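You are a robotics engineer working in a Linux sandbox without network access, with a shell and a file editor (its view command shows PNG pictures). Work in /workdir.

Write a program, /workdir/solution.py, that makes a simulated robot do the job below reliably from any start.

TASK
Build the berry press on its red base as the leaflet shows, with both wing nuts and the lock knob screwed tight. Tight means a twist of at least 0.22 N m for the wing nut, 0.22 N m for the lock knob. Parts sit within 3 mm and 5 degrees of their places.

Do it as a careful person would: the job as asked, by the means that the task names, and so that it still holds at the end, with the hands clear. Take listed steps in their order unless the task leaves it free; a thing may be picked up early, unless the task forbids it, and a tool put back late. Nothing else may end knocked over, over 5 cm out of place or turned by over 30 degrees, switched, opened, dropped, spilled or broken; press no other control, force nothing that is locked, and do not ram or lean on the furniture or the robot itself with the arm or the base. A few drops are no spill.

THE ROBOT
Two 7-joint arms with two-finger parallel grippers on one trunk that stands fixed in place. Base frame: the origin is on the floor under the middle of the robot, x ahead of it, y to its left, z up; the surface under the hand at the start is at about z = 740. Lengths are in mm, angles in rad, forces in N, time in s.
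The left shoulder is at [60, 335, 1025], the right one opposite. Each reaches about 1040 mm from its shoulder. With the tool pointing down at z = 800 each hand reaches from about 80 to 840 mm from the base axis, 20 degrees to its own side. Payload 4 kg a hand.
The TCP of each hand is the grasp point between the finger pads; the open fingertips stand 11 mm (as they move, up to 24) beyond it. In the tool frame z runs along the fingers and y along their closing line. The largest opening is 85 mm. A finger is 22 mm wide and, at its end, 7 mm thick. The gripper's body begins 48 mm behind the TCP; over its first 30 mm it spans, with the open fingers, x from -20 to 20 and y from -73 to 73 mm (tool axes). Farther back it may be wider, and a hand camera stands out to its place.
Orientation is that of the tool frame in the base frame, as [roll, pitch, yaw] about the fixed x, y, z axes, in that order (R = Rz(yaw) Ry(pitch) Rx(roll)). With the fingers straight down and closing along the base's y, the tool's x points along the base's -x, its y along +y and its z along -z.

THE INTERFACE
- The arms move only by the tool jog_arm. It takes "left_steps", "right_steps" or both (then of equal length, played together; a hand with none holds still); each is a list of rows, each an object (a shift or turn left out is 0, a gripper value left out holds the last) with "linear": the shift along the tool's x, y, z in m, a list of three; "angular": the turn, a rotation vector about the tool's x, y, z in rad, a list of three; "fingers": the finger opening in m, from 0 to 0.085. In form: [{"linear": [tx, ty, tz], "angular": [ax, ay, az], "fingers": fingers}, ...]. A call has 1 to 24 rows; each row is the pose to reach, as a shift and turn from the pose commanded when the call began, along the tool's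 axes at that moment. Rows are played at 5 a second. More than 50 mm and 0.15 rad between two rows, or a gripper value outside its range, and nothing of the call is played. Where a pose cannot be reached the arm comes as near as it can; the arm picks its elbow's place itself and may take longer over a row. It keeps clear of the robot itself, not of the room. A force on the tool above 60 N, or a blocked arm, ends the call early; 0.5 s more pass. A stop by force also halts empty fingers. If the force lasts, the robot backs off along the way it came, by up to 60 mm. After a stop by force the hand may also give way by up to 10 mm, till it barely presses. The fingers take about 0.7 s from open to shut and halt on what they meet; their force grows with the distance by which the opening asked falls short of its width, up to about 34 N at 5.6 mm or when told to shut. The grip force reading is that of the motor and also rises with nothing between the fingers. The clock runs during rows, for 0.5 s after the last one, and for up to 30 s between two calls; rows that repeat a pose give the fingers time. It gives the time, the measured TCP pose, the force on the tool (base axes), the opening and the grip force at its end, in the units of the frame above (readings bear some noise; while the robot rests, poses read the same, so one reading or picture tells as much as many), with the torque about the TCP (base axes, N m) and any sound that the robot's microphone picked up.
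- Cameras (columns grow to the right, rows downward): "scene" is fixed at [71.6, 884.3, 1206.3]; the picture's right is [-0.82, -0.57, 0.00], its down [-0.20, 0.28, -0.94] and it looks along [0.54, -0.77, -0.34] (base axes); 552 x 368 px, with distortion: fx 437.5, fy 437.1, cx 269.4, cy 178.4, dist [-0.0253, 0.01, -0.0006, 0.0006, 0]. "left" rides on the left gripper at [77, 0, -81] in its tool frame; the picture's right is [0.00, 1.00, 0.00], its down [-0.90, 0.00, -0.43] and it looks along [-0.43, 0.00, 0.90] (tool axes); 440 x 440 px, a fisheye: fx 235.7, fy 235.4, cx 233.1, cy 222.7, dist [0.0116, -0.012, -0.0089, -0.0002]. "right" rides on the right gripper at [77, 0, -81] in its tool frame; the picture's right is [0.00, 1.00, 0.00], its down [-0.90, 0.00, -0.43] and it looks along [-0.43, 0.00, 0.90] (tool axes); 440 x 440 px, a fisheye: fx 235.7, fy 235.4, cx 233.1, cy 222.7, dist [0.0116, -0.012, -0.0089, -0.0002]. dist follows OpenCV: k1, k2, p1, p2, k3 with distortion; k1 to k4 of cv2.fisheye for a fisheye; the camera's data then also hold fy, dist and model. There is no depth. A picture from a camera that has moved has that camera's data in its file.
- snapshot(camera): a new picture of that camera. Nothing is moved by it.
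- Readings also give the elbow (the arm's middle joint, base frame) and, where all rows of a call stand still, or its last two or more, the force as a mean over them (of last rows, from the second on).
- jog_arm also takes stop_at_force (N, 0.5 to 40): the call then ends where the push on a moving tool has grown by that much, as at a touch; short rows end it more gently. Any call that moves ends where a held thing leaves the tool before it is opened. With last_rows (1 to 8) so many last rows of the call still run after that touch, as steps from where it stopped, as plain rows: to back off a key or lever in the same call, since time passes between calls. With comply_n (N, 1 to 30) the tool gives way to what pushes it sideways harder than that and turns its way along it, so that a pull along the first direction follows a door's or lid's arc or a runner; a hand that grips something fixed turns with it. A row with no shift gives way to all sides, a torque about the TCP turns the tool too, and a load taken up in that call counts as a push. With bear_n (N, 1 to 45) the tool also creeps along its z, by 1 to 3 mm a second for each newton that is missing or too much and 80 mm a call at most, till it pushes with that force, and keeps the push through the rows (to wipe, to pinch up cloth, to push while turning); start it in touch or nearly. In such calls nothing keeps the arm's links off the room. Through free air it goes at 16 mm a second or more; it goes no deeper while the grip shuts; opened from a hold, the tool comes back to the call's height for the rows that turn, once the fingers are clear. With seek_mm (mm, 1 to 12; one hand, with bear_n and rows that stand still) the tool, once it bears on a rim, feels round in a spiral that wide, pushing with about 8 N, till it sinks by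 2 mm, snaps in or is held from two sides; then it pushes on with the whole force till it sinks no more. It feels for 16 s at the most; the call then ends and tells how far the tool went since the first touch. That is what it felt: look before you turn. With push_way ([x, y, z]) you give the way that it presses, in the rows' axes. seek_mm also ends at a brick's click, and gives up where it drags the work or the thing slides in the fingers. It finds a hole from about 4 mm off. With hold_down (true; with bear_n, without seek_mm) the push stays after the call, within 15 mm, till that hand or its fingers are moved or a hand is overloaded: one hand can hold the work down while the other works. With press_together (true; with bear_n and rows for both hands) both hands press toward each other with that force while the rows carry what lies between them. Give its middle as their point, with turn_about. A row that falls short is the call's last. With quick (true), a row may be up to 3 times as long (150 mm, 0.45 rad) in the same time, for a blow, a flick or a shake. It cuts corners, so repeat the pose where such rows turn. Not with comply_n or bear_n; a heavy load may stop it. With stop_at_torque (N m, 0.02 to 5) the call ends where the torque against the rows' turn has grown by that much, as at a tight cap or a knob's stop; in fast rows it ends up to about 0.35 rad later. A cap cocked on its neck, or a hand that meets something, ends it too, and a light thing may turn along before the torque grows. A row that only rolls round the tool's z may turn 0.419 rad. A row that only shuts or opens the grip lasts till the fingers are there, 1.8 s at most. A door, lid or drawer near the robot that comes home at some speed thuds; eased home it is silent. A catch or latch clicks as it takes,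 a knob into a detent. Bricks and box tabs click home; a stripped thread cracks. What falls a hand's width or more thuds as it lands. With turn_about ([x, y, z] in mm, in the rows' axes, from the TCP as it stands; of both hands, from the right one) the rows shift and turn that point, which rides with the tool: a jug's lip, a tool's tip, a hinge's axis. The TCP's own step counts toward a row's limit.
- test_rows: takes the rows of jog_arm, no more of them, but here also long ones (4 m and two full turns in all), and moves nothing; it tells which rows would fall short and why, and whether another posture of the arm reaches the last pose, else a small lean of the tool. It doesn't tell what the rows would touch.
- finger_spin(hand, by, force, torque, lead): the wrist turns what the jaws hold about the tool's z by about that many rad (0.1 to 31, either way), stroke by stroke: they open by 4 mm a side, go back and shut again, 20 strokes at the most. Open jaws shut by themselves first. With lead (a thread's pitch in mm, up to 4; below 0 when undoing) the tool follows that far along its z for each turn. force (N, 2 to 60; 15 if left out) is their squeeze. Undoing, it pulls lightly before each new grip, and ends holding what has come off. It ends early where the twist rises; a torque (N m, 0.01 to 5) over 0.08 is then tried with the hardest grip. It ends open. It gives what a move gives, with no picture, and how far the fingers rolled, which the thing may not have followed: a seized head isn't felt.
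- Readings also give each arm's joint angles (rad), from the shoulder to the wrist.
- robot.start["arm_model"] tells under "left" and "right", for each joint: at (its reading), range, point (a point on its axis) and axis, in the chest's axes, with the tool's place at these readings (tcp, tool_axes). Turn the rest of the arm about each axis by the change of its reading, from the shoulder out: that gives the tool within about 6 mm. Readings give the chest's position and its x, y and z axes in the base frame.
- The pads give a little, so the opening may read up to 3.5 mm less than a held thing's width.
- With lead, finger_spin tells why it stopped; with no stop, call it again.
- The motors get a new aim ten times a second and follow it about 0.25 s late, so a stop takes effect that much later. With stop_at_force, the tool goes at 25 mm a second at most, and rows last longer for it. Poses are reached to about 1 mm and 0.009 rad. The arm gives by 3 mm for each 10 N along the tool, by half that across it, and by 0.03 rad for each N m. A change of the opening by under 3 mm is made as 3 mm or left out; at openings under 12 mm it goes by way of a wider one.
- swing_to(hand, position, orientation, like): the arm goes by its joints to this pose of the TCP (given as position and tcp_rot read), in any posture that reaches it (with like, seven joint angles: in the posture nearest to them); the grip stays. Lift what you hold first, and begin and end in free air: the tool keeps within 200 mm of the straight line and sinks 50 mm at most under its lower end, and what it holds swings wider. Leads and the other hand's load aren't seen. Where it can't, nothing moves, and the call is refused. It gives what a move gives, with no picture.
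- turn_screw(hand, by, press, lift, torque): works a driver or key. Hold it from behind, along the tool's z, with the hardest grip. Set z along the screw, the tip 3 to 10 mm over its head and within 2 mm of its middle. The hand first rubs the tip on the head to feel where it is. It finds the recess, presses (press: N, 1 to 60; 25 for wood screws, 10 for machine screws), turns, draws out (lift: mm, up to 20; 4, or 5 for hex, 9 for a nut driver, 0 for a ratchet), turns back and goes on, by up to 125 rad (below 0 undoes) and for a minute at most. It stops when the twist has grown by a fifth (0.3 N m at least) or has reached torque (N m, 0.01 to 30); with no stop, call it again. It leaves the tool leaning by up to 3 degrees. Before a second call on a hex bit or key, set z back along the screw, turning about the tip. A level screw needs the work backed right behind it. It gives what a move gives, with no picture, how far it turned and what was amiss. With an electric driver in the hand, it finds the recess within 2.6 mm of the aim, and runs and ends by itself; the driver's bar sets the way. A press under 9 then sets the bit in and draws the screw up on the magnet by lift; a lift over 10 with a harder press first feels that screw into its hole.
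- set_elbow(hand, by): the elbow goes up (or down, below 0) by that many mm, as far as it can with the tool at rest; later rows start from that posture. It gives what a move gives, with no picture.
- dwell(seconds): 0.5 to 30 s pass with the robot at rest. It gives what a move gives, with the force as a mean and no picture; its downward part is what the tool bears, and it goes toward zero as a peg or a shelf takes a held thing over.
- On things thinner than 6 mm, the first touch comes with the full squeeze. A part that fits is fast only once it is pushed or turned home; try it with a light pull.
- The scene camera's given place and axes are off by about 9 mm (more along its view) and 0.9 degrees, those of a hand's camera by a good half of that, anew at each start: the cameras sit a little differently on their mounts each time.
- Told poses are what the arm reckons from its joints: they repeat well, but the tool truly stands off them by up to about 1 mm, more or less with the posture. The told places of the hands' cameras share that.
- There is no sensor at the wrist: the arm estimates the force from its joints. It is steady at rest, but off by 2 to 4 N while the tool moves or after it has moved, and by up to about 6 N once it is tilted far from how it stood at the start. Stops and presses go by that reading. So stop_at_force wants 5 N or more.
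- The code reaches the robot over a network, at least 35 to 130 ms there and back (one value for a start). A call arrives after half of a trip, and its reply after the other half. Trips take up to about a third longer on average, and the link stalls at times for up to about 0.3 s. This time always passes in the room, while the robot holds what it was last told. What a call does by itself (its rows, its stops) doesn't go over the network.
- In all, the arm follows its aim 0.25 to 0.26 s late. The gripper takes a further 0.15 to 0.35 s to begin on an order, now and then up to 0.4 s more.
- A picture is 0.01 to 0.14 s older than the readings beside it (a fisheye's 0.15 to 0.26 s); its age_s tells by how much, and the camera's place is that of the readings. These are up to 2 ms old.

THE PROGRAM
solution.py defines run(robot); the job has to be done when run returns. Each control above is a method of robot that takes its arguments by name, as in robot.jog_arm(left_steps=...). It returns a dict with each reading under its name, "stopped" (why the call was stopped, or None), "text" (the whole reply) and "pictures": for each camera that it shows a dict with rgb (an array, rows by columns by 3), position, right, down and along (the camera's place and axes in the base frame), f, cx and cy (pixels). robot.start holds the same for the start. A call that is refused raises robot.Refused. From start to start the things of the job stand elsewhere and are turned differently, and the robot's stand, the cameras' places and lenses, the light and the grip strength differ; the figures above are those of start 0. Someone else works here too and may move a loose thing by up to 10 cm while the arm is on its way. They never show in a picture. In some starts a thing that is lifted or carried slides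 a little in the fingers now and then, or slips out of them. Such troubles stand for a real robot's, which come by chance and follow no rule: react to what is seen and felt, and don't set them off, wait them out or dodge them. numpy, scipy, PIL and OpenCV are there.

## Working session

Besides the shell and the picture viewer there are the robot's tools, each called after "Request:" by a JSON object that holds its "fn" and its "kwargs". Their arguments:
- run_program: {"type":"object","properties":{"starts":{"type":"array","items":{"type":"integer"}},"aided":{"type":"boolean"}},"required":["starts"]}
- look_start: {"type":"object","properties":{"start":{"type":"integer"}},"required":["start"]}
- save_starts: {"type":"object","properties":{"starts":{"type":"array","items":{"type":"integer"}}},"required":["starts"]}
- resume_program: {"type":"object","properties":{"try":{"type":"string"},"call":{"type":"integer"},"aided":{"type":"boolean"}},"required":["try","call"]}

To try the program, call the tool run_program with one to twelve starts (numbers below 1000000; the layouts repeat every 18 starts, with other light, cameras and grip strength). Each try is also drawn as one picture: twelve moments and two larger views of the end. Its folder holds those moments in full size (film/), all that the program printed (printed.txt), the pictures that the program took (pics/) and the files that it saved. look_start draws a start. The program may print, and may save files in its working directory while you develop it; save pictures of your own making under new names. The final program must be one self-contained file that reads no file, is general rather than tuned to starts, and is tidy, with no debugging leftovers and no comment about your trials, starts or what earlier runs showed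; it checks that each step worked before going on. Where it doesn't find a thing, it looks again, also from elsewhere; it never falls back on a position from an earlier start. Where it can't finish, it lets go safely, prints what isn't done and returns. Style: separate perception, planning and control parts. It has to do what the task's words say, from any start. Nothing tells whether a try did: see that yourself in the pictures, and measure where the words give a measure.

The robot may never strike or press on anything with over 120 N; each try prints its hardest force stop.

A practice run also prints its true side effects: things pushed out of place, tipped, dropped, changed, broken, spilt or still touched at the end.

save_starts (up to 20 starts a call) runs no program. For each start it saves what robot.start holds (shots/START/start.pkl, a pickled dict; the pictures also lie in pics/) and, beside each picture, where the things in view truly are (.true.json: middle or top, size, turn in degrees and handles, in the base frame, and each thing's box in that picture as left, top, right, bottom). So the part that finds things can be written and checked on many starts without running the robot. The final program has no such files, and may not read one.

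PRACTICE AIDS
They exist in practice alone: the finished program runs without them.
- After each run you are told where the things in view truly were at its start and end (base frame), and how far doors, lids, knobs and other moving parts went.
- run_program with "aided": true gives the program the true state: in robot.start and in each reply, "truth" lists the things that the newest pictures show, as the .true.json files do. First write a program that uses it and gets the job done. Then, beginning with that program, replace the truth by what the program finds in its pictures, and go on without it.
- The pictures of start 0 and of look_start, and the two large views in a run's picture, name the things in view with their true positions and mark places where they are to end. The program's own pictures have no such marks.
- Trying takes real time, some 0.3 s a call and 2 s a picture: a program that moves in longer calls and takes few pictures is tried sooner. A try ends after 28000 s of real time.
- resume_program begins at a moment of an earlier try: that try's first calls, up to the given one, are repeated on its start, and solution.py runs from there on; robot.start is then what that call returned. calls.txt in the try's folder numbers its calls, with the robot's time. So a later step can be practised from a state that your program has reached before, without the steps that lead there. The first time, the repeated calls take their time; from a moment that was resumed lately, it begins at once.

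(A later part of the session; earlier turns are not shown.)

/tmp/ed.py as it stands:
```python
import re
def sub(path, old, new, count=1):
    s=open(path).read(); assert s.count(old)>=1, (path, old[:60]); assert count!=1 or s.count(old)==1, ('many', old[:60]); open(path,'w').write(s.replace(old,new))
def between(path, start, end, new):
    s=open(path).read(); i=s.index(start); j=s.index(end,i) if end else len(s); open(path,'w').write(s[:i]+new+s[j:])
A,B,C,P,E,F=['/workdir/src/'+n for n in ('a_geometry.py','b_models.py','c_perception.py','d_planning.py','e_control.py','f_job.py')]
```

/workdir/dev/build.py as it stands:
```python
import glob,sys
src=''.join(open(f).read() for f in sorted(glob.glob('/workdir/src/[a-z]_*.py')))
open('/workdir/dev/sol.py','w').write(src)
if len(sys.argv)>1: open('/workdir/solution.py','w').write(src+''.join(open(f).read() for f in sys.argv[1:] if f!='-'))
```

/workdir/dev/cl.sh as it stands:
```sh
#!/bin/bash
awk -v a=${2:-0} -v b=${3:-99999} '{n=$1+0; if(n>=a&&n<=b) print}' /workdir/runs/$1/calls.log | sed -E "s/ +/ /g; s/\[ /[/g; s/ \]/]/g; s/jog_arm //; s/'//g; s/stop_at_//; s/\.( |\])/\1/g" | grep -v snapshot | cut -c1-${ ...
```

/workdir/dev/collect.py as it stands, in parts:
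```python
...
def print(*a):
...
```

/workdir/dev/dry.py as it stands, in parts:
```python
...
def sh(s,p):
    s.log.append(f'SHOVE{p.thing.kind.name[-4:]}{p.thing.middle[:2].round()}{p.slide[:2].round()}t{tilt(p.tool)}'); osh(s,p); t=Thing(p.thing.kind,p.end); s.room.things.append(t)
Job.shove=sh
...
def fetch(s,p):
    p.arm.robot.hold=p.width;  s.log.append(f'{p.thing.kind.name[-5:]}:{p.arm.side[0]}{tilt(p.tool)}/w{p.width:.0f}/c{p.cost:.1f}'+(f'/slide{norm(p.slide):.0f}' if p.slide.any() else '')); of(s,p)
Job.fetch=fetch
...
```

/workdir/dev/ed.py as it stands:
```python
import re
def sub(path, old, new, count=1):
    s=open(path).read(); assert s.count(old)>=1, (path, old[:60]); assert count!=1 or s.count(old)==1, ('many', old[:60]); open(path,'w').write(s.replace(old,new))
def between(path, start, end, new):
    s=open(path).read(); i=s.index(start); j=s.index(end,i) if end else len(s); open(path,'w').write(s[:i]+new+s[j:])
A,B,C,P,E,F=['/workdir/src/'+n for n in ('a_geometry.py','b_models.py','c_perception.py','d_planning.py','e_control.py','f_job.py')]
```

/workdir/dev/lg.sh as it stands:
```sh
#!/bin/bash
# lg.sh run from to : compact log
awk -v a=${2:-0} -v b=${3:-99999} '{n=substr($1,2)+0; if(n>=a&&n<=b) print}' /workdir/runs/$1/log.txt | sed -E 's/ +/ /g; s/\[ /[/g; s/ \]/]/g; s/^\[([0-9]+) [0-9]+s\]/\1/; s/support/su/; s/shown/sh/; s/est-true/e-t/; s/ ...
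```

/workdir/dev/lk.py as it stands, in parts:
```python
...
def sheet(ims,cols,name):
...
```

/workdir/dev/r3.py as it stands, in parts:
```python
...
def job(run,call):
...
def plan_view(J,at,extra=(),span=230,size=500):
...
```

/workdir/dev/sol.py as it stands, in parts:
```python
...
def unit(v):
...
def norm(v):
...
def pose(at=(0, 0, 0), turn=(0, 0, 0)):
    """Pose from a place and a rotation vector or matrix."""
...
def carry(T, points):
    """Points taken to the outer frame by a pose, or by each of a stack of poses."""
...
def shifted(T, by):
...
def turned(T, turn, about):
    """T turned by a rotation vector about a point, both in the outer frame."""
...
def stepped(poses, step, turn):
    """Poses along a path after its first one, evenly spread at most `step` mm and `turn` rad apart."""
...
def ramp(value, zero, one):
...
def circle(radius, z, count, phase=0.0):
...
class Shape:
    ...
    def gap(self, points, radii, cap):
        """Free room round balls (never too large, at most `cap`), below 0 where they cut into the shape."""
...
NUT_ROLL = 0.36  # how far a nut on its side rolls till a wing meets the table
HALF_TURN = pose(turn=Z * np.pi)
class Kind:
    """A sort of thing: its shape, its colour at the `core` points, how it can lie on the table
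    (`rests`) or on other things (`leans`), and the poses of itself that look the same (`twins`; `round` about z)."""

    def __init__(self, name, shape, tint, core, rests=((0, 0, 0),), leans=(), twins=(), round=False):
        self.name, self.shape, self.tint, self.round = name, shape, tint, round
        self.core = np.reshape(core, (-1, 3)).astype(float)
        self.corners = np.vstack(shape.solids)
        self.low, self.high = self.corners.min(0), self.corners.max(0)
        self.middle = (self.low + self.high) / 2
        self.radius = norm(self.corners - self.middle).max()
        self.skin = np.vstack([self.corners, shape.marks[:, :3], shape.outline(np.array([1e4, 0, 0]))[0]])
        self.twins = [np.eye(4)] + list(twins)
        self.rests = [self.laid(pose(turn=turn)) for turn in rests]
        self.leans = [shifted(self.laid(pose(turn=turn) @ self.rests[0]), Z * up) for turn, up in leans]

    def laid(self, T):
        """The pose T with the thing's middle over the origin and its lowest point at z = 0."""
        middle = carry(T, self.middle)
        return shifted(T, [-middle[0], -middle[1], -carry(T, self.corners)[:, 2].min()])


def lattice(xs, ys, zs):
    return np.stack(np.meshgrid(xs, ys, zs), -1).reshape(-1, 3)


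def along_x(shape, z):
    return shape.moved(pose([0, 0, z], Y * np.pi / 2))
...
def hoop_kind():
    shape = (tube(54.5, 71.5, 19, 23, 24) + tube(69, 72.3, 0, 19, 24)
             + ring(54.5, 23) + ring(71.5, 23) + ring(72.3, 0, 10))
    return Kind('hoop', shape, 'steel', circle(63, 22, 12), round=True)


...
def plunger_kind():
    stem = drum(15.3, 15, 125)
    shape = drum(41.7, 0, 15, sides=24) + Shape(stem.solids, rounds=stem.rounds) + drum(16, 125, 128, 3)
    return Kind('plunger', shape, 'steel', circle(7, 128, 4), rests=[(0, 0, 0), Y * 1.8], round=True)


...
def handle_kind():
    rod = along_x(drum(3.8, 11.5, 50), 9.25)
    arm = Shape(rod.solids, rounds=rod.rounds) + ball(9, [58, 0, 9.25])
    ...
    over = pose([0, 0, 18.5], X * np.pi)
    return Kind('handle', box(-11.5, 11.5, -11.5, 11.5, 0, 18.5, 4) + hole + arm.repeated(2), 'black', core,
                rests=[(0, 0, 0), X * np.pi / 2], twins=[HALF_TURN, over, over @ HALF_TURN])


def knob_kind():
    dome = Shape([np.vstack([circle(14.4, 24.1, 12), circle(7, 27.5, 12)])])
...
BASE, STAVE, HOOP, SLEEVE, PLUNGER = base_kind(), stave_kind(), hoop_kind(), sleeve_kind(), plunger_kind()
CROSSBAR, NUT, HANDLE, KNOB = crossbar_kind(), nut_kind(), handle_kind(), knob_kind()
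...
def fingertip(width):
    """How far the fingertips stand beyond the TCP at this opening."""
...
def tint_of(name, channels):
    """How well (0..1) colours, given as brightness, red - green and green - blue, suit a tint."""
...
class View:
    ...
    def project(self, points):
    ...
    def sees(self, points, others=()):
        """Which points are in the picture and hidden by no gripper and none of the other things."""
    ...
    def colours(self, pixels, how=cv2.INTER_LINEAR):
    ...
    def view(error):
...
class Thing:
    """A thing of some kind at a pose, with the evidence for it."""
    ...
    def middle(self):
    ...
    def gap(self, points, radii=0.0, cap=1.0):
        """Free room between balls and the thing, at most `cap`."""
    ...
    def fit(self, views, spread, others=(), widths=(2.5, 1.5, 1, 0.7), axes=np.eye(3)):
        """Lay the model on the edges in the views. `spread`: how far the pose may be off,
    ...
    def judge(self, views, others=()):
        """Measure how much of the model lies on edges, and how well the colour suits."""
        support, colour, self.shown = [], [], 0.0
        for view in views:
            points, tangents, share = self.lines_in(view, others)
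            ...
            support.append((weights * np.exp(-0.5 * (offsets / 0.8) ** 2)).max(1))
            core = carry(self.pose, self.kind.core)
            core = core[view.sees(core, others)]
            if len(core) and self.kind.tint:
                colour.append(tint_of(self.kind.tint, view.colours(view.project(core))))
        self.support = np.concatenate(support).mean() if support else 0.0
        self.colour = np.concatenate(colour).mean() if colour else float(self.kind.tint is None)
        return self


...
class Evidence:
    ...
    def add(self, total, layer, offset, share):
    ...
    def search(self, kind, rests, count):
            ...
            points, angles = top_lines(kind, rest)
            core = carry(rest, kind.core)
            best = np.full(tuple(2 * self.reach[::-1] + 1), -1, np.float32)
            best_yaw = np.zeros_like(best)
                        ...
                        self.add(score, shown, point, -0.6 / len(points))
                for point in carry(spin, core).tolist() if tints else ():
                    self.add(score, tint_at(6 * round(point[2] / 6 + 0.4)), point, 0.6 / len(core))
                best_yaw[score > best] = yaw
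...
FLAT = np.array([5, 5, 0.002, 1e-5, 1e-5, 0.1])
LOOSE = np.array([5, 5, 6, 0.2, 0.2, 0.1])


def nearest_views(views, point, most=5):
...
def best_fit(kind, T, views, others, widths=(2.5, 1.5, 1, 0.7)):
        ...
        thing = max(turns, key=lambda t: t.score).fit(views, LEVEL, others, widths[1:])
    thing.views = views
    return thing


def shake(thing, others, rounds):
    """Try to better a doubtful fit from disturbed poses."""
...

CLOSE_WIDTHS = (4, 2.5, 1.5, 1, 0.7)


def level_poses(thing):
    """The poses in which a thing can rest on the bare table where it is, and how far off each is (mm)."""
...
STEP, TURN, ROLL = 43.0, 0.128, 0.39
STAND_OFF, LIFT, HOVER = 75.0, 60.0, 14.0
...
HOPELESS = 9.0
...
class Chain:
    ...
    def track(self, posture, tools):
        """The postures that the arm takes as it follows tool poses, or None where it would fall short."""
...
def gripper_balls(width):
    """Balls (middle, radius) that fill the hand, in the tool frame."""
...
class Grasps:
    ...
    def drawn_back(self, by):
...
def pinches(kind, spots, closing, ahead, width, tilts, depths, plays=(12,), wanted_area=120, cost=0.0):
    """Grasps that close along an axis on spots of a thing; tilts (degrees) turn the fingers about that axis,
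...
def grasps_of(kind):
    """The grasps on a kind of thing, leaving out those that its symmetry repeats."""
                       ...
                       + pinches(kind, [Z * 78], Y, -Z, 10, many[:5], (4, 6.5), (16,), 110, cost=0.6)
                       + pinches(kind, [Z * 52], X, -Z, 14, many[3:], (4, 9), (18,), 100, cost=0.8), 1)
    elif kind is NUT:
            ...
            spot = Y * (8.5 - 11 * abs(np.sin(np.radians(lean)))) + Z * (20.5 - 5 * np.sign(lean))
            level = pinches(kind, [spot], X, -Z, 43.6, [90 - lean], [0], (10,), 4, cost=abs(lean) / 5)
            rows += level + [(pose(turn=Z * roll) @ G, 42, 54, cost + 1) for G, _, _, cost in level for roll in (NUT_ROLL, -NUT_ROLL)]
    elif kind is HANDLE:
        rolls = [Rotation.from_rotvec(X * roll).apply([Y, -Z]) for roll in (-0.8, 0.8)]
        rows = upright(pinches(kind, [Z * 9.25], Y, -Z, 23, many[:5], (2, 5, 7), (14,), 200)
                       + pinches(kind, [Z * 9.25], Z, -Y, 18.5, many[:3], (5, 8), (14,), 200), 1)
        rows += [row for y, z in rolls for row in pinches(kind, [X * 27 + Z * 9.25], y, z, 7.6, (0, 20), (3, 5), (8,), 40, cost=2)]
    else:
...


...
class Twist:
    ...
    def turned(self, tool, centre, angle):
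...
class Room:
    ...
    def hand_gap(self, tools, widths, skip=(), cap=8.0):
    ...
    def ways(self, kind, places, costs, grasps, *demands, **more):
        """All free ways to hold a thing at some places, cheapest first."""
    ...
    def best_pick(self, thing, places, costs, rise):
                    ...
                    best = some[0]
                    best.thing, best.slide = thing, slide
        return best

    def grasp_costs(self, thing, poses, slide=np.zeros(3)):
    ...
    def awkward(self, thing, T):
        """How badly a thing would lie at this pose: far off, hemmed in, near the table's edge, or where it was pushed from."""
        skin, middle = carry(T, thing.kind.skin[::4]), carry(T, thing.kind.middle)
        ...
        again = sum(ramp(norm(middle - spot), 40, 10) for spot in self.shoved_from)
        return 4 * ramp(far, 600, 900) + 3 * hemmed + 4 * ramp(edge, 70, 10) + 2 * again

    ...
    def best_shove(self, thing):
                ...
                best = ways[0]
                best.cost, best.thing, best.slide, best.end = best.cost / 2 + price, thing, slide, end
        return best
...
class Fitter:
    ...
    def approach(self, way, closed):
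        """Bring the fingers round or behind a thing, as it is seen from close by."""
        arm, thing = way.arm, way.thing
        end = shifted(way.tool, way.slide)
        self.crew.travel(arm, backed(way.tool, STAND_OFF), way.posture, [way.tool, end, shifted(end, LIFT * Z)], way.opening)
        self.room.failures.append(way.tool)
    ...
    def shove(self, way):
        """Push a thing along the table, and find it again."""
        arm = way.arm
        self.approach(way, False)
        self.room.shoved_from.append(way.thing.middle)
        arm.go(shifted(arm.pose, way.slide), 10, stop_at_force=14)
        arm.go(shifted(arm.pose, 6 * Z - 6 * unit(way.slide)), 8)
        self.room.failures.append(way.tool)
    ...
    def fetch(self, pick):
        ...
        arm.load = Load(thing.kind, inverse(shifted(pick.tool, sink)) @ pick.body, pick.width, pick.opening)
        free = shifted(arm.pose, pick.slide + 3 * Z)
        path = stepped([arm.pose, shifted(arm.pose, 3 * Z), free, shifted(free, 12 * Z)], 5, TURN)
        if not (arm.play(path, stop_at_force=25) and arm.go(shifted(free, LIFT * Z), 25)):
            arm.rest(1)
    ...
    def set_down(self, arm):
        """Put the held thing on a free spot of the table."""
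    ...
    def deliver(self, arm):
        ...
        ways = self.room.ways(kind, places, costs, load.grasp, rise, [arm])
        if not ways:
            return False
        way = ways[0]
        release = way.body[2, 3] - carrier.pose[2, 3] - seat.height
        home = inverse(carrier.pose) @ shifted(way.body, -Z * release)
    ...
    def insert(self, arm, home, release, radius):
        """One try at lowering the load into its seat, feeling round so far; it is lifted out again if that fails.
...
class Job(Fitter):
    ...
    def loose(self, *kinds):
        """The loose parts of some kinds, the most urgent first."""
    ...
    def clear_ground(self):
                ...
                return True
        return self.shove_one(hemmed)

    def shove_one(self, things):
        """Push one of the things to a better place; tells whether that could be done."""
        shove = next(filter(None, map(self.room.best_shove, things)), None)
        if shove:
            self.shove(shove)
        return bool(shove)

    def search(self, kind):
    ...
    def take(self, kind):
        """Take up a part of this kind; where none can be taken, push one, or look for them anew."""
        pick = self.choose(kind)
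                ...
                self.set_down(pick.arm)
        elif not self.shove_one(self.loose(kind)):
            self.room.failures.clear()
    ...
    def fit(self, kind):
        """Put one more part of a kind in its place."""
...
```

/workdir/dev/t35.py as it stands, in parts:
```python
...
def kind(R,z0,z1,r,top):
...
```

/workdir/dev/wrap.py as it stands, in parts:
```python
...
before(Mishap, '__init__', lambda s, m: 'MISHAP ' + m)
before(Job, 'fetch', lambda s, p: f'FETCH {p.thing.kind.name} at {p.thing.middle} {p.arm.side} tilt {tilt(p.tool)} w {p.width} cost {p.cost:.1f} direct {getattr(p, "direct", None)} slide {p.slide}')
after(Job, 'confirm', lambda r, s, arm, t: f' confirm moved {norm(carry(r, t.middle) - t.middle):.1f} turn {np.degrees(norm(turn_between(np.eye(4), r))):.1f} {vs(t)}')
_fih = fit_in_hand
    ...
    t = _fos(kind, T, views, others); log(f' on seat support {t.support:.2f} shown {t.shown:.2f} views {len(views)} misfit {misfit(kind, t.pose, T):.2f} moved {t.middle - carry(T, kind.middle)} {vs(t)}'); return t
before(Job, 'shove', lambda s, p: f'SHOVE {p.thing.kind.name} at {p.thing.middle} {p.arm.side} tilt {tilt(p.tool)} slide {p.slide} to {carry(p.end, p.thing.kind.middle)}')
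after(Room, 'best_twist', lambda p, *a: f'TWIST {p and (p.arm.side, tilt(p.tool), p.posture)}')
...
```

View /workdir/view/a.png

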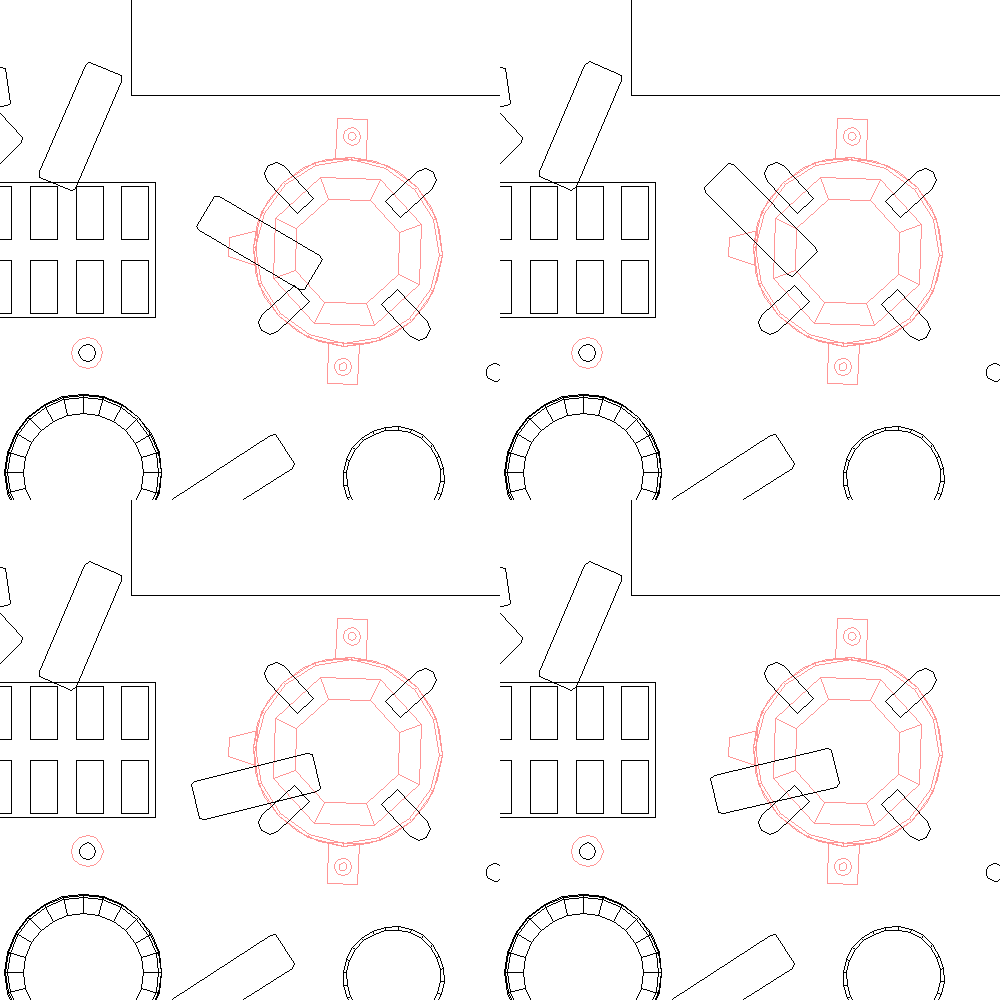

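```bash
cd /workdir; dev/cl.sh 016_start2003 256 262 150; dev/cl.sh 016_start2008 671 676 150;  dev/cl.sh 016_start2008 694 699 150; dev/lg.sh 016_start2008 699 760 | grep FETCH; dev/lg.sh 016_start2003 186 330 | grep "FETCH\|SHOVE" | cut -c1-120; grep -h -A4 "FETCH wing" runs/01[346]*/log.txt | grep "FETCH wing\|MISHAP the grasp of the wing\|MISHAP the wing nut did" | awk '/FETCH/{match($0,/tilt [0-9]+ w [0-9.]+/); k=substr($0,RSTART,RLENGTH); n[k]++} /MISHAP/{f[k]++} END{for(k in n) print k, n[k], f[k]+0}' | sort; sed -n 1,75p src/a_geometry.py
```

```text
256 392.8 r 1 p[793.3 -415 813.1] F[-1.6 1.4 -0.1] M[-0.24, -0.13, 0.05] w54.3/0.0 q7 1.689 
257 395.0 {force: 12} r 1 p[794 -425.8 769.7] F[0.6 2 0.4] M[-0.24, 0.12, 0.1] w54.3/0.1 q7 1.684 
258 396.0 {force: 12} r 2 p[796.7 -426.5 767.1] F[-0.4 2 0] M[-0.27, -0.06, 0.18] w54.3/0.1 q7 1.696 
259 396.8 r 1 p[796.3 -427.7 765.4] F[0.1 1.7 0.2] M[-0.24, 0.04, 0.06] w54.3/0.0 q7 1.681 
260 398.4 r 2 p[798 -427.3 770.2] F[-0.4 2.8 4.9] M[-0.27, -0.04, -0.13] w17.6/40.5 q7 1.695 
261 399.3 r 2 p[798 -427.4 770.2] F[-0.5 2.6 4.8] M[-0.28, -0.05, -0.12] w17.6/40.8 q7 1.695 
262 401.3 r 2 p[797.8 -427.6 770.2] F[0.3 1.7 -1.6] M[-0.35, 0.01, -0.09] w53.9/0.2 q7 1.693 
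671 1093.9 {force: 12} r 1 p[393.8 -984.3 770.3] F[-0.3 -0.9 -0.4] M[0.21, -0.09, -0.02] w54.4/0.1 q7 0.161 
672 1095.0 {force: 12} r 3 p[394.7 -985.2 764.2] F[0 -0.2 0.8] M[0.1, 0.04, -0.11] w54.4/0.0 q7 0.171 
673 1095.7 r 1 p[393.8 -985.5 762.6] F[0.3 -0.6 0.4] M[0.1, 0.02, -0.14] w54.4/0.0 q7 0.173 
674 1097.9 r 2 p[394.9 -985.5 765.4] F[0.5 -1 2.4] M[0.28, -0.09, 0.01] w10.4/24.1 q7 0.164 
675 1098.8 r 2 p[394.9 -985.5 765.4] F[0.1 -0.5 3.7] M[0.31, -0.12, 0.03] w10.4/23.8 q7 0.164 
676 1100.4 r 2 p[393.8 -985 763.3] F[0.1 -1.3 0.2] M[0.16, 0.03, -0.02] w54.0/0.0 q7 0.164 
694 1133.5 {force: 12} r 1 p[393.6 -1005.6 770.5] F[-0.9 0.2 -0.2] M[0.04, -0.03, -0.11] w54.0/0.1 q7 0.733 
695 1134.5 {force: 12} r 2 p[395.8 -1005.7 764.4] F[-0.7 -1.1 -0.2] M[0.21, -0.17, -0.02] w54.0/0.0 q7 0.724 
696 1135.2 r 1 p[395.7 -1006 764.9] F[-0.5 -1.3 0.2] M[0.19, -0.05, 0.04] w54.0/0.0 q7 0.744 
697 1136.7 r 2 p[394.5 -1006.9 765.9] F[-2.1 -2.8 1.5] M[0.33, -0.13, 0.07] w7.8/23.7 q7 0.744 stopped in row 2 (right hand): the held thing left the 
698 1137.6 r 2 p[394.6 -1006.6 765.9] F[-1.4 -1.6 -0.6] M[0.3, -0.11, 0.06] w7.0/23.4 q7 0.745 
699 1139.2 r 2 p[394.7 -1006.5 766] F[-1.4 -1.7 -1] M[0.21, -0.17, 0.03] w54.0/0.1 q7 0.745 
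732 FETCH wing nut at [335.4 -944.2 749.3] right tilt 0 w 42.0 cost 4.7 direct True slide [0 0 0]
199 FETCH wing nut at [535.3 -332.3 749.2] right tilt 0 w 43.6 cost 3.5 direct True slide [0 0 0]
230 SHOVE wing nut at [882.2 -409 749.3] right tilt 34 slide [-118.3 -49 0] to [771.4 -454.9 749.3]
251 FETCH wing nut at [793.1 -420.8 749.3] right tilt 16 w 42.0 cost 14.3 direct False slide [0 0 0]
273 SHOVE wing nut at [785.5 -409.6 752.3] right tilt 20 slide [-76.4 -76.4 0] to [714.8 -480.3 752.3]
293 FETCH wing nut at [763.2 -480.4 752.3] right tilt 12 w 43.6 cost 1.1 direct True slide [0 0 0]
323 FETCH handle at [631 -214.2 749.3] right tilt 12 w 23.0 cost -1.3 direct True slide [0 0 0]
tilt 0 w 42.0 4 0
tilt 0 w 43.6 37 4
tilt 12 w 43.6 4 0
tilt 16 w 42.0 2 2
tilt 24 w 43.6 1 0
tilt 8 w 42.0 2 2
tilt 8 w 43.6 2 1
import collections
import copy
import functools
import itertools

import cv2
import numpy as np
from scipy import ndimage
from scipy.spatial import ConvexHull
from scipy.spatial.transform import Rotation, Slerp

# ======================================================================================
# Geometry: poses are 4x4 matrices in mm, shapes are unions of convex solids
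# ======================================================================================

X, Y, Z = np.eye(3)


def unit(v):
    v = np.asarray(v, float)
    return v / (np.linalg.norm(v, axis=-1, keepdims=True) + 1e-12)


def norm(v):
    return np.linalg.norm(v, axis=-1)


def heading(angle):
    return np.array([np.cos(angle), np.sin(angle), 0.0])


def pose(at=(0, 0, 0), turn=(0, 0, 0)):
    """Pose from a place and a rotation vector or matrix."""
    T = np.eye(4)
    T[:3, :3] = turn if np.ndim(turn) == 2 else Rotation.from_rotvec(turn).as_matrix()
    T[:3, 3] = at
    return T


def aimed(at, z, x):
    """Pose with the given z axis and its x axis as near to `x` as can be."""
    z = unit(z)
    x = unit(x - z * np.dot(x, z))
    return pose(at, np.column_stack([x, np.cross(z, x), z]))


def inverse(T):
    return pose(-T[:3, 3] @ T[:3, :3], T[:3, :3].T)


def carry(T, points):
    """Points taken to the outer frame by a pose, or by each of a stack of poses."""
    return np.asarray(points) @ T[..., :3, :3].swapaxes(-1, -2) + (T[:3, 3] if T.ndim == 2 else T[..., None, :3, 3])


def shifted(T, by):
    T = T.copy()
    T[..., :3, 3] += by
    return T


def backed(T, by):
    """A tool pose drawn back along its fingers."""
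    return shifted(T, -by * T[..., :3, 2])


def turned(T, turn, about):
    """T turned by a rotation vector about a point, both in the outer frame."""
    R = Rotation.from_rotvec(turn).as_matrix()
    return pose(about + R @ (T[:3, 3] - about), R @ T[:3, :3])


def turn_between(A, B):
    """Rotation vector, in the outer frame, that takes A's axes to B's."""
    return Rotation.from_matrix(B[:3, :3] @ A[:3, :3].T).as_rotvec()
```

```bash
cd /workdir; sed -n 75,240p src/a_geometry.py | grep -v '^\s*$' | head -120
```

```text
    return Rotation.from_matrix(B[:3, :3] @ A[:3, :3].T).as_rotvec()
def blend(A, B, share):
    return shifted(turned(A, share * turn_between(A, B), A[:3, 3]), share * (B[:3, 3] - A[:3, 3]))
def stepped(poses, step, turn):
    """Poses along a path after its first one, evenly spread at most `step` mm and `turn` rad apart."""
    poses = np.array(poses)
    places, turns = poses[:, :3, 3], Rotation.from_matrix(poses[:, :3, :3])
    legs = np.maximum(norm(np.diff(places, axis=0)) / step, (turns[1:] * turns[:-1].inv()).magnitude() / turn)
    spent = np.r_[0, np.cumsum(legs + 1e-6)]
    at = np.linspace(0, spent[-1], int(spent[-1]) + 2)[1:]
    path = np.tile(np.eye(4), (len(at), 1, 1))
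    path[:, :3, :3] = Slerp(spent, turns)(at).as_matrix()
    path[:, :3, 3] = np.column_stack([np.interp(at, spent, axis) for axis in places.T])
    return path
def ramp(value, zero, one):
    return np.clip((value - zero) / (one - zero), 0, 1)
def circle(radius, z, count, phase=0.0):
    a = phase + np.arange(count) * 2 * np.pi / count
    return np.column_stack([radius * np.cos(a), radius * np.sin(a), np.full(count, float(z))])
class Shape:
    """Convex solids (corner lists) with the lines that show in a picture.
    marks: rows of point, tangent.  rounds: rows of point, axis, radius, for the outline of a
    rod.  balls: rows of middle, radius.
    """
    def __init__(self, solids=(), marks=(), rounds=(), balls=()):
        self.solids = [np.asarray(s, float) for s in solids]
        self.marks = np.reshape(marks, (-1, 6))
        self.rounds = np.reshape(rounds, (-1, 7))
        self.balls = np.reshape(balls, (-1, 4))
        self._planes = None
        self._skin = None
    def __add__(self, other):
        return Shape(self.solids + other.solids, np.vstack([self.marks, other.marks]),
                     np.vstack([self.rounds, other.rounds]), np.vstack([self.balls, other.balls]))
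    def moved(self, T):
        R, m, r, b = T[:3, :3], self.marks, self.rounds, self.balls
        return Shape([carry(T, s) for s in self.solids],
                     np.hstack([carry(T, m[:, :3]), m[:, 3:] @ R.T]),
                     np.hstack([carry(T, r[:, :3]), r[:, 3:6] @ R.T, r[:, 6:]]),
                     np.hstack([carry(T, b[:, :3]), b[:, 3:]]))
    def repeated(self, count):
        """Copies spread evenly round the z axis."""
        return sum((self.moved(pose(turn=Z * 2 * np.pi * k / count)) for k in range(count)), Shape())
    def plain(self):
        return Shape(self.solids)
    @property
    def planes(self):
        """All face planes, and where each solid's planes begin."""
        if self._planes is None:
            faces = [np.unique(ConvexHull(s).equations.round(4), axis=0) for s in self.solids]
            starts = np.cumsum([0] + [len(f) for f in faces[:-1]])
            self._planes = np.vstack(faces).astype(np.float32), starts
        return self._planes
    def gap(self, points, radii, cap):
        """Free room round balls (never too large, at most `cap`), below 0 where they cut into the shape."""
        gaps = np.full(len(points), float(cap))
        radii = np.broadcast_to(radii, len(points))
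        planes, starts = self.planes
        reach = radii.max() + cap
        low, high = points.min(0) - reach, points.max(0) + reach
        for solid, faces in zip(self.solids, np.split(planes, starts[1:])):
            first, last = solid.min(0), solid.max(0)
            if (first < high).all() and (last > low).all():
                outside = np.maximum(np.maximum(first - points, points - last), 0)
                boxed = np.sqrt(np.einsum('ij,ij->i', outside, outside))
                near = np.nonzero(boxed < radii + cap)[0]
                height = (faces[:, :3] @ points[near].T + faces[:, 3:]).max(0)
                height = np.where(boxed[near] > 0, np.maximum(height, boxed[near]), height)
                gaps[near] = np.minimum(gaps[near], height - radii[near])
        return gaps
    def hides(self, points, eye, shrink=0.35):
        """Which points cannot be seen from the eye."""
        planes, starts = self.planes
        here = planes[:, :3] @ points.astype(np.float32).T + planes[:, 3:] + shrink
        there = (planes[:, :3] @ eye + planes[:, 3] + shrink).astype(np.float32)[:, None]
        cross = here / (here - there + np.float32(1e-9))
        enter = np.where(here > 0, np.where(there > 0, 2, cross), 0)
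        leave = np.where((here <= 0) & (there > 0), cross, 1)
        return (np.maximum.reduceat(enter, starts) < np.minimum.reduceat(leave, starts)).any(0)
    def outline(self, eye):
        """Points and tangents of all lines as seen from the eye, hidden ones too."""
        points, tangents = [self.marks[:, :3]], [self.marks[:, 3:]]
        at, axis, radius = self.rounds[:, :3], self.rounds[:, 3:6], self.rounds[:, 6:]
        to_eye = eye - at - axis * ((eye - at) * axis).sum(1, keepdims=True)
        cos = np.minimum(radius / (norm(to_eye)[:, None] + 1e-9), 1)
        for side in (1, -1):
            out = unit(to_eye) * cos + side * np.cross(axis, unit(to_eye)) * np.sqrt(1 - cos ** 2)
            points.append(at + radius * out)
            tangents.append(axis)
        for ball in self.balls:
            F = aimed(ball[:3], eye - ball[:3], unit([1, 0.3, 0.01]))
            cos = ball[3] / norm(eye - ball[:3])
            rim = circle(ball[3] * np.sqrt(1 - cos ** 2), ball[3] * cos, 12)
            points.append(carry(F, rim))
            tangents.append(unit(np.cross(Z, rim)) @ F[:3, :3].T)
        return np.vstack(points), np.vstack(tangents)
def lines(corners, step=5.0, closed=False):
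    """Marks along a run of straight edges."""
    corners = np.asarray(corners, float)
    ends = np.roll(corners, -1, 0) if closed else corners[1:]
    marks = []
    for a, b in zip(corners, ends):
        count = max(1, int(norm(b - a) / step + 0.37))
        marks += [np.r_[a + (b - a) * (k + 0.5) / count, unit(b - a)] for k in range(count)]
    return Shape(marks=marks)
def ring(radius, z, step=5.0):
    rim = circle(radius, z, max(8, int(2 * np.pi * radius / step)))
    return Shape(marks=np.hstack([rim, unit(np.cross(Z, rim))]))
def loft(bottom, top, step=5.0):
    """Convex solid between two polygons with as many corners, all its edges marked."""
    shape = Shape([np.vstack([bottom, top])]) + lines(bottom, step, True) + lines(top, step, True)
    return sum((lines(pair, step) for pair in zip(bottom, top)), shape)
def oblong(x0, x1, y0, y1, z):
    return np.array([[x0, y0, z], [x1, y0, z], [x1, y1, z], [x0, y1, z]], float)
def box(x0, x1, y0, y1, z0, z1, step=5.0):
    return loft(oblong(x0, x1, y0, y1, z0), oblong(x0, x1, y0, y1, z1), step)
def drum(radius, z0, z1, step=5.0, sides=12):
    """Upright cylinder with its rims and outline."""
    count = max(1, int((z1 - z0) / step + 0.37))
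    rounds = [[0, 0, z0 + (z1 - z0) * (k + 0.5) / count, 0, 0, 1, radius] for k in range(count)]
```

```bash
cd /workdir; cat > /tmp/e2.py <<'E'
import sys; sys.path.insert(0,'/workdir/dev')
from ed import *
# models
sub(B,'''    """A sort of thing: its shape, its colour at the `core` points, how it can lie on the table
    (`rests`) or on other things (`leans`), and the poses of itself that look the same (`twins`; `round` about z)."""

    def __init__(self, name, shape, tint, core, rests=((0, 0, 0),), leans=(), twins=(), round=False):
        self.name, self.shape, self.tint, self.round = name, shape, tint, round
''','''    """A sort of thing: its shape, its colour at the `core` points (or on a `cap` that shows while it stands),
    how it can lie on the table (`rests`) or on other things (`leans`), and the poses of itself that
    look the same (`twins`; `round` about z)."""

    def __init__(self, name, shape, tint, core, rests=((0, 0, 0),), leans=(), twins=(), round=False, cap=None):
        self.name, self.shape, self.tint, self.round, self.cap = name, shape, tint, round, cap
''')
sub(B,'''        return shifted(T, [-middle[0], -middle[1], -carry(T, self.corners)[:, 2].min()])
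''','''        return shifted(T, [-middle[0], -middle[1], -carry(T, self.corners)[:, 2].min()])

    def tinted(self, T):
        """The points at which the thing shows its colour in the pose T."""
        if self.tint is None or self.cap is not None and T[2, 2] < 0.5:
            return np.zeros((0, 3))
        return carry(T, self.core if self.cap is None else self.cap)
''')
sub(B,'''    return Kind('plunger', shape, 'steel', circle(7, 128, 4), rests=[(0, 0, 0), Y * 1.8], round=True)''',
'''    core = np.vstack([circle(25, 8, 6), lattice([0], [0], [35, 65, 95, 120])])
    return Kind('plunger', shape, 'steel', core, rests=[(0, 0, 0), Y * 1.8], leans=[(Y * 1.57, 0), (Y * 1.3, 0)],
                round=True, cap=circle(7, 128, 4))''')
sub(B,'''circle(63, 22, 12), round=True)''','''circle(63, 22, 12), leans=[(Y * 0.12, 0), (Y * 0.3, 0), (Y * 0, 32)], round=True)''')
sub(B,'''                rests=[(0, 0, 0), X * np.pi / 2], twins=[HALF_TURN, over, over @ HALF_TURN])


def knob''','''                rests=[(0, 0, 0), X * np.pi / 2], leans=[(Y * 0.1, 0), (Y * 0.3, 0), (Y * 0, 32)],
                twins=[HALF_TURN, over, over @ HALF_TURN])


def knob''')
# perception
sub(C,'''            core = carry(self.pose, self.kind.core)
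            core = core[view.sees(core, others)]
            if len(core) and self.kind.tint:
                colour.append(tint_of(self.kind.tint, view.colours(view.project(core))))
        self.support = np.concatenate(support).mean() if support else 0.0
        self.colour = np.concatenate(colour).mean() if colour else float(self.kind.tint is None)
''','''            spots = tinted[view.sees(tinted, others)]
            if len(spots):
                colour.append(tint_of(self.kind.tint, view.colours(view.project(spots))))
        self.support = np.concatenate(support).mean() if support else 0.0
        self.colour = np.concatenate(colour).mean() if colour else float(len(tinted) == 0)
''')
sub(C,'''        support, colour, self.shown = [], [], 0.0
''','''        support, colour, self.shown, tinted = [], [], 0.0, self.kind.tinted(self.pose)
''')
sub(C,'''            core = carry(rest, kind.core)
            best''','''            tinted = kind.tinted(rest)
            best''')
sub(C,'''                for point in carry(spin, core).tolist() if tints else ():
                    self.add(score, tint_at(6 * round(point[2] / 6 + 0.4)), point, 0.6 / len(core))''','''                for point in carry(spin, tinted).tolist():
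                    self.add(score, tint_at(6 * round(point[2] / 6 + 0.4)), point, 0.6 / len(tinted))''')
sub(C,'''    thing.views = views
    return thing


def shake''','''    if kind is CROSSBAR and 0.25 < thing.score < 0.56 and len(views) > 1:
        rolls = [thing.pose @ turned(np.eye(4), X * k * np.pi / 5, kind.core.mean(0)) for k in range(1, 10)]
        thing = max([thing] + [Thing(kind, roll).fit(views, LOOSE, others, CLOSE_WIDTHS) for roll in rolls], key=lambda t: t.score)
    thing.views = views
    return thing


def shake''')
sub(C,'''CLOSE_WIDTHS = (4, 2.5, 1.5, 1, 0.7)


''','')
sub(C,'''LOOSE = np.array([5, 5, 6, 0.2, 0.2, 0.1])
''','''LOOSE = np.array([5, 5, 6, 0.2, 0.2, 0.1])
CLOSE_WIDTHS = (4, 2.5, 1.5, 1, 0.7)
''')
# grasps
sub(P,'''            level = pinches(kind, [spot], X, -Z, 43.6, [90 - lean], [0], (10,), 4, cost=abs(lean) / 5)
            rows += level + [(pose(turn=Z * roll) @ G, 42, 54, cost + 1) for G, _, _, cost in level for roll in (NUT_ROLL, -NUT_ROLL)]
''','''            level = pinches(kind, [spot], X, -Z, 43.6, [90 - lean], [0], (10,), 4, cost=abs(lean) / 5)
            rolls = () if lean else (NUT_ROLL, -NUT_ROLL)
            rows += level + [(pose(turn=Z * roll) @ G, 42, 54, cost + 1) for G, _, _, cost in level for roll in rolls]
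''')
sub(P,'''for roll in (-0.8, 0.8)]''','''for roll in (1.25, np.pi / 2, np.pi - 1.25)]''')
sub(P,'''7.6, (0, 20), (3, 5), (8,), 40, cost=2)]''','''7.6, (0, 20), (7, 9), (10,), 40, cost=2)]''')
sub(P,'''pinches(kind, [Z * 52], X, -Z, 14, many[3:], (4, 9), (18,), 100, cost=0.8), 1)''','''pinches(kind, [Z * 51.5], X, -Z, 14, (75, 82, 90, 98), (5, 9), (18,), 100, cost=0.8), 1)''')
# way out
sub(P,'''                    best.thing, best.slide = thing, slide
        return best
''','''                    best.thing, best.moves = thing, np.array([pose(3 * Z), pose(slide + 3 * Z)])
        return best

    def covered(self, thing, poses):
        """The share of a thing that would meet something if it were lifted from each of some poses."""
        skin = carry(poses, thing.kind.skin[::len(thing.kind.skin) // 50 + 1])
        return (self.gap(skin[:, :, None] + lattice([0], [0], [10, 21, 32, 43, 54]), 0.0, [thing], 5) < 4.5).mean(1)

    def wriggle(self, thing, tool, width):
        """Small moves over the table that work a held thing free till it can be lifted; None if none are found."""
        skin, balls = carry(thing.pose, thing.kind.skin), gripper_balls(width)
        points, radii = np.vstack([skin, carry(tool, balls[:, :3])]), np.r_[np.zeros(len(skin)), balls[:, 3]]
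        least = min(self.gap(points[None] + 3 * Z, radii, [thing])[0] - 0.5, 1.5)
        steps = [step for step in itertools.product((-1, 0, 1), repeat=4) if 0 < norm(step) < 1.5]
        trails = {(0, 0, 0, 0): [pose(3 * Z)]}
        front = list(trails)
        for _ in range(25):
            cells = []
            for cell, step in itertools.product(front, steps):
                x, y, z, spin = there = tuple(np.add(cell, step))
                if there not in trails and 0 <= z <= 3:
                    trails[there] = trails[cell] + [shifted(turned(np.eye(4), 0.09 * spin * Z, tool[:3, 3]), [7 * x, 7 * y, 3 + 5 * z])]
                    cells.append(there)
            moves = np.reshape([trails[cell][-1] for cell in cells], (-1, 4, 4))
            gaps = self.gap(carry(moves, points), radii, [thing], 5)
            free = np.nonzero(gaps > least)[0]
            if not len(free):
                break
            covered = self.covered(thing, moves[free] @ thing.pose)
            order = np.argsort(covered + 0.1 * ramp(gaps[free], 5, 0))
            front = [cells[k] for k in free[order[:14]]]
            lift = shifted(np.array([moves[free[order[0]]] @ tool] * 3), lattice([0], [0], [20, 40, LIFT]))
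            if covered[order[0]] == 0 and self.hand_gap(lift, width, [thing]).min() > 1:
                return np.array(trails[front[0]])
        return None

    def best_pull(self, thing):
        """The best way to take a thing that lies under others and has no straight way out, or None."""
        if not self.covered(thing, thing.pose[None])[0]:
            return None
        picks = self.ways(thing.kind, thing.pose[None], [0], grasps_of(thing.kind).drawn_back(1), LIFT, self.arms, [thing])
        for _ in range(4):
            if not picks or picks.cost[0] > HOPELESS:
                break
            pick = picks[0]
            pick.thing, pick.moves = thing, self.wriggle(thing, pick.tool, pick.width)
            if pick.moves is not None and pick.arm.chain.track(pick.posture, pick.moves @ pick.tool) is not None:
                return pick
            picks = picks[norm(carry(picks.tool, [[0, 0, -100]])[:, 0] - carry(pick.tool, -100 * Z)) > 25]
        return None
''')
sub(P,'''best.cost, best.thing, best.slide, best.end = best.cost / 2 + price, thing, slide, end''','''best.cost, best.thing, best.moves, best.end = best.cost / 2 + price, thing, pose(slide)[None], end''')
sub(P,'''        """How badly a thing would lie at this pose: far off, hemmed in, near the table's edge, or where it was pushed from."""''',
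'''        """How badly a thing would lie at this pose: far off, hemmed in, covered, near the table's edge, or where it was pushed from."""''')
sub(P,'''+ 3 * hemmed + 4 * ramp(edge, 70, 10) + 2 * again''','''+ 3 * hemmed + 8 * self.covered(thing, T[None])[0] + 4 * ramp(edge, 70, 10) + 2 * again''')
# job
sub(F,'''        end = shifted(way.tool, way.slide)
''','''        end = way.moves[-1] @ way.tool
''')
sub(F,'''        arm = way.arm
        self.approach(way, False)''','''        arm, slide = way.arm, way.moves[-1][:3, 3]
        self.approach(way, False)''')
sub(F,'''shifted(arm.pose, way.slide), 10''','''shifted(arm.pose, slide), 10''')
sub(F,'''6 * unit(way.slide)''','''6 * unit(slide)''')
sub(F,'''        free = shifted(arm.pose, pick.slide + 3 * Z)
        path = stepped([arm.pose, shifted(arm.pose, 3 * Z), free, shifted(free, 12 * Z)], 5, TURN)
''','''        free = pick.moves[-1] @ arm.pose
        path = stepped([arm.pose, *pick.moves @ arm.pose, shifted(free, 12 * Z)], 5, TURN / 2)
''')
sub(F,'''        if not ways:
            return False
        way = ways[0]
        release''','''        if not ways or ways.cost[0] > 1.5 * HOPELESS:
            return False
        way = ways[0]
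        release''')
sub(F,'''        return self.shove_one(hemmed)

    def shove_one(self, things):
        """Push one of the things to a better place; tells whether that could be done."""
        shove = next(filter(None, map(self.room.best_shove, things)), None)
        if shove:
            self.shove(shove)
        return bool(shove)
''','''        return self.dislodge(hemmed)

    def dislodge(self, things):
        """Pull one of the things out from under others, or else push one to a better place; tells whether that could be done."""
        pull = next(filter(None, map(self.room.best_pull, things)), None)
        shove = None if pull else next(filter(None, map(self.room.best_shove, things)), None)
        if pull:
            self.fetch(pull)
            self.handy.append(self.set_down(pull.arm))
        elif shove:
            self.shove(shove)
        return bool(pull or shove)
''')
sub(F,'''        elif not self.shove_one(self.loose(kind)):''','''        elif not self.dislodge(self.loose(kind)):''')
sub(F,'''where none can be taken, push one, or look for them anew."""''','''where none can be taken, dislodge one, or look for them anew."""''')
W='/workdir/dev/wrap.py'
sub(W,"slide {p.slide}')\nafter(Job, 'confirm'","moves {len(p.moves)} {(p.moves[-1] @ p.tool - p.tool)[:3, 3]}')\nafter(Job, 'confirm'")
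sub(W,"slide {p.slide} to","slide {p.moves[-1][:3, 3]} to")
W='/workdir/dev/dry.py'
sub(W,"{p.slide[:2].round()}","{p.moves[-1][:2,3].round()}")
sub(W,"(f'/slide{norm(p.slide):.0f}' if p.slide.any() else '')","(f'/moves{len(p.moves)}:{norm((p.moves[-1]@p.tool-p.tool)[:2,3]):.0f}' if p.moves[-1][:2,3].any() else '')")
E
python3 /tmp/e2.py && python3 dev/build.py && cat > dev/r4.py <<'E'
from r3 import *
ims=[]
for call in (50,71,92,121,141,172):
    J=job('016_start2010',call); r=J.room
    t=min(J.loose(STAVE),key=lambda t:norm(t.middle-[705,200,746]))
    if call==172: t=Thing(STAVE,shifted(job('016_start2010',141).loose(STAVE)[0].pose,[3,-7,0])); r.things.append(t)
    t0=time.process_time(); p=r.best_pull(t); print(call,t.middle,p and (len(p.moves),p.cost,p.tool[2,2],p.width),time.process_time()-t0)
    extra=[(carry(M@t.pose,STAVE.corners),(0,160,0)) for M in p.moves] if p else []
    if p: extra+=[(carry(M@p.tool,lattice([-11,11],[s*18,s*25],[fingertip(36)])),(255,0,0)) for M in p.moves[[0,-1]] for s in (1,-1)]
    ims.append(plan_view(J,[705,220],extra,200,350))
sheet(ims,3,'a')
E
python3 dev/r4.py; grep -l find_things dev/t*.py
```

```text
50 [711.39 211.22 746.  ] (8, np.float64(0.6947215528594425), np.float64(-0.9999999999989998), np.int64(36)) 0.8770696790000001
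71 [732.83 210.19 746.  ] (8, np.float64(1.5096254236527724), np.float64(-0.9999999999989998), np.int64(36)) 0.7626653020000003
92 [671.47 214.62 746.  ] (10, np.float64(0.36874839125087006), np.float64(-0.9848077530112653), np.int64(36)) 0.7727089170000001
121 [676.14 196.89 746.  ] (13, np.float64(0.5379883784357082), np.float64(-0.9848077530111049), np.int64(36)) 0.9768540449999996
141 [684.87 179.71 746.  ] None 0.08503116300000002
172 [687.87 172.71 746.  ] None 0.1336762010000001
dev/t3.py
```

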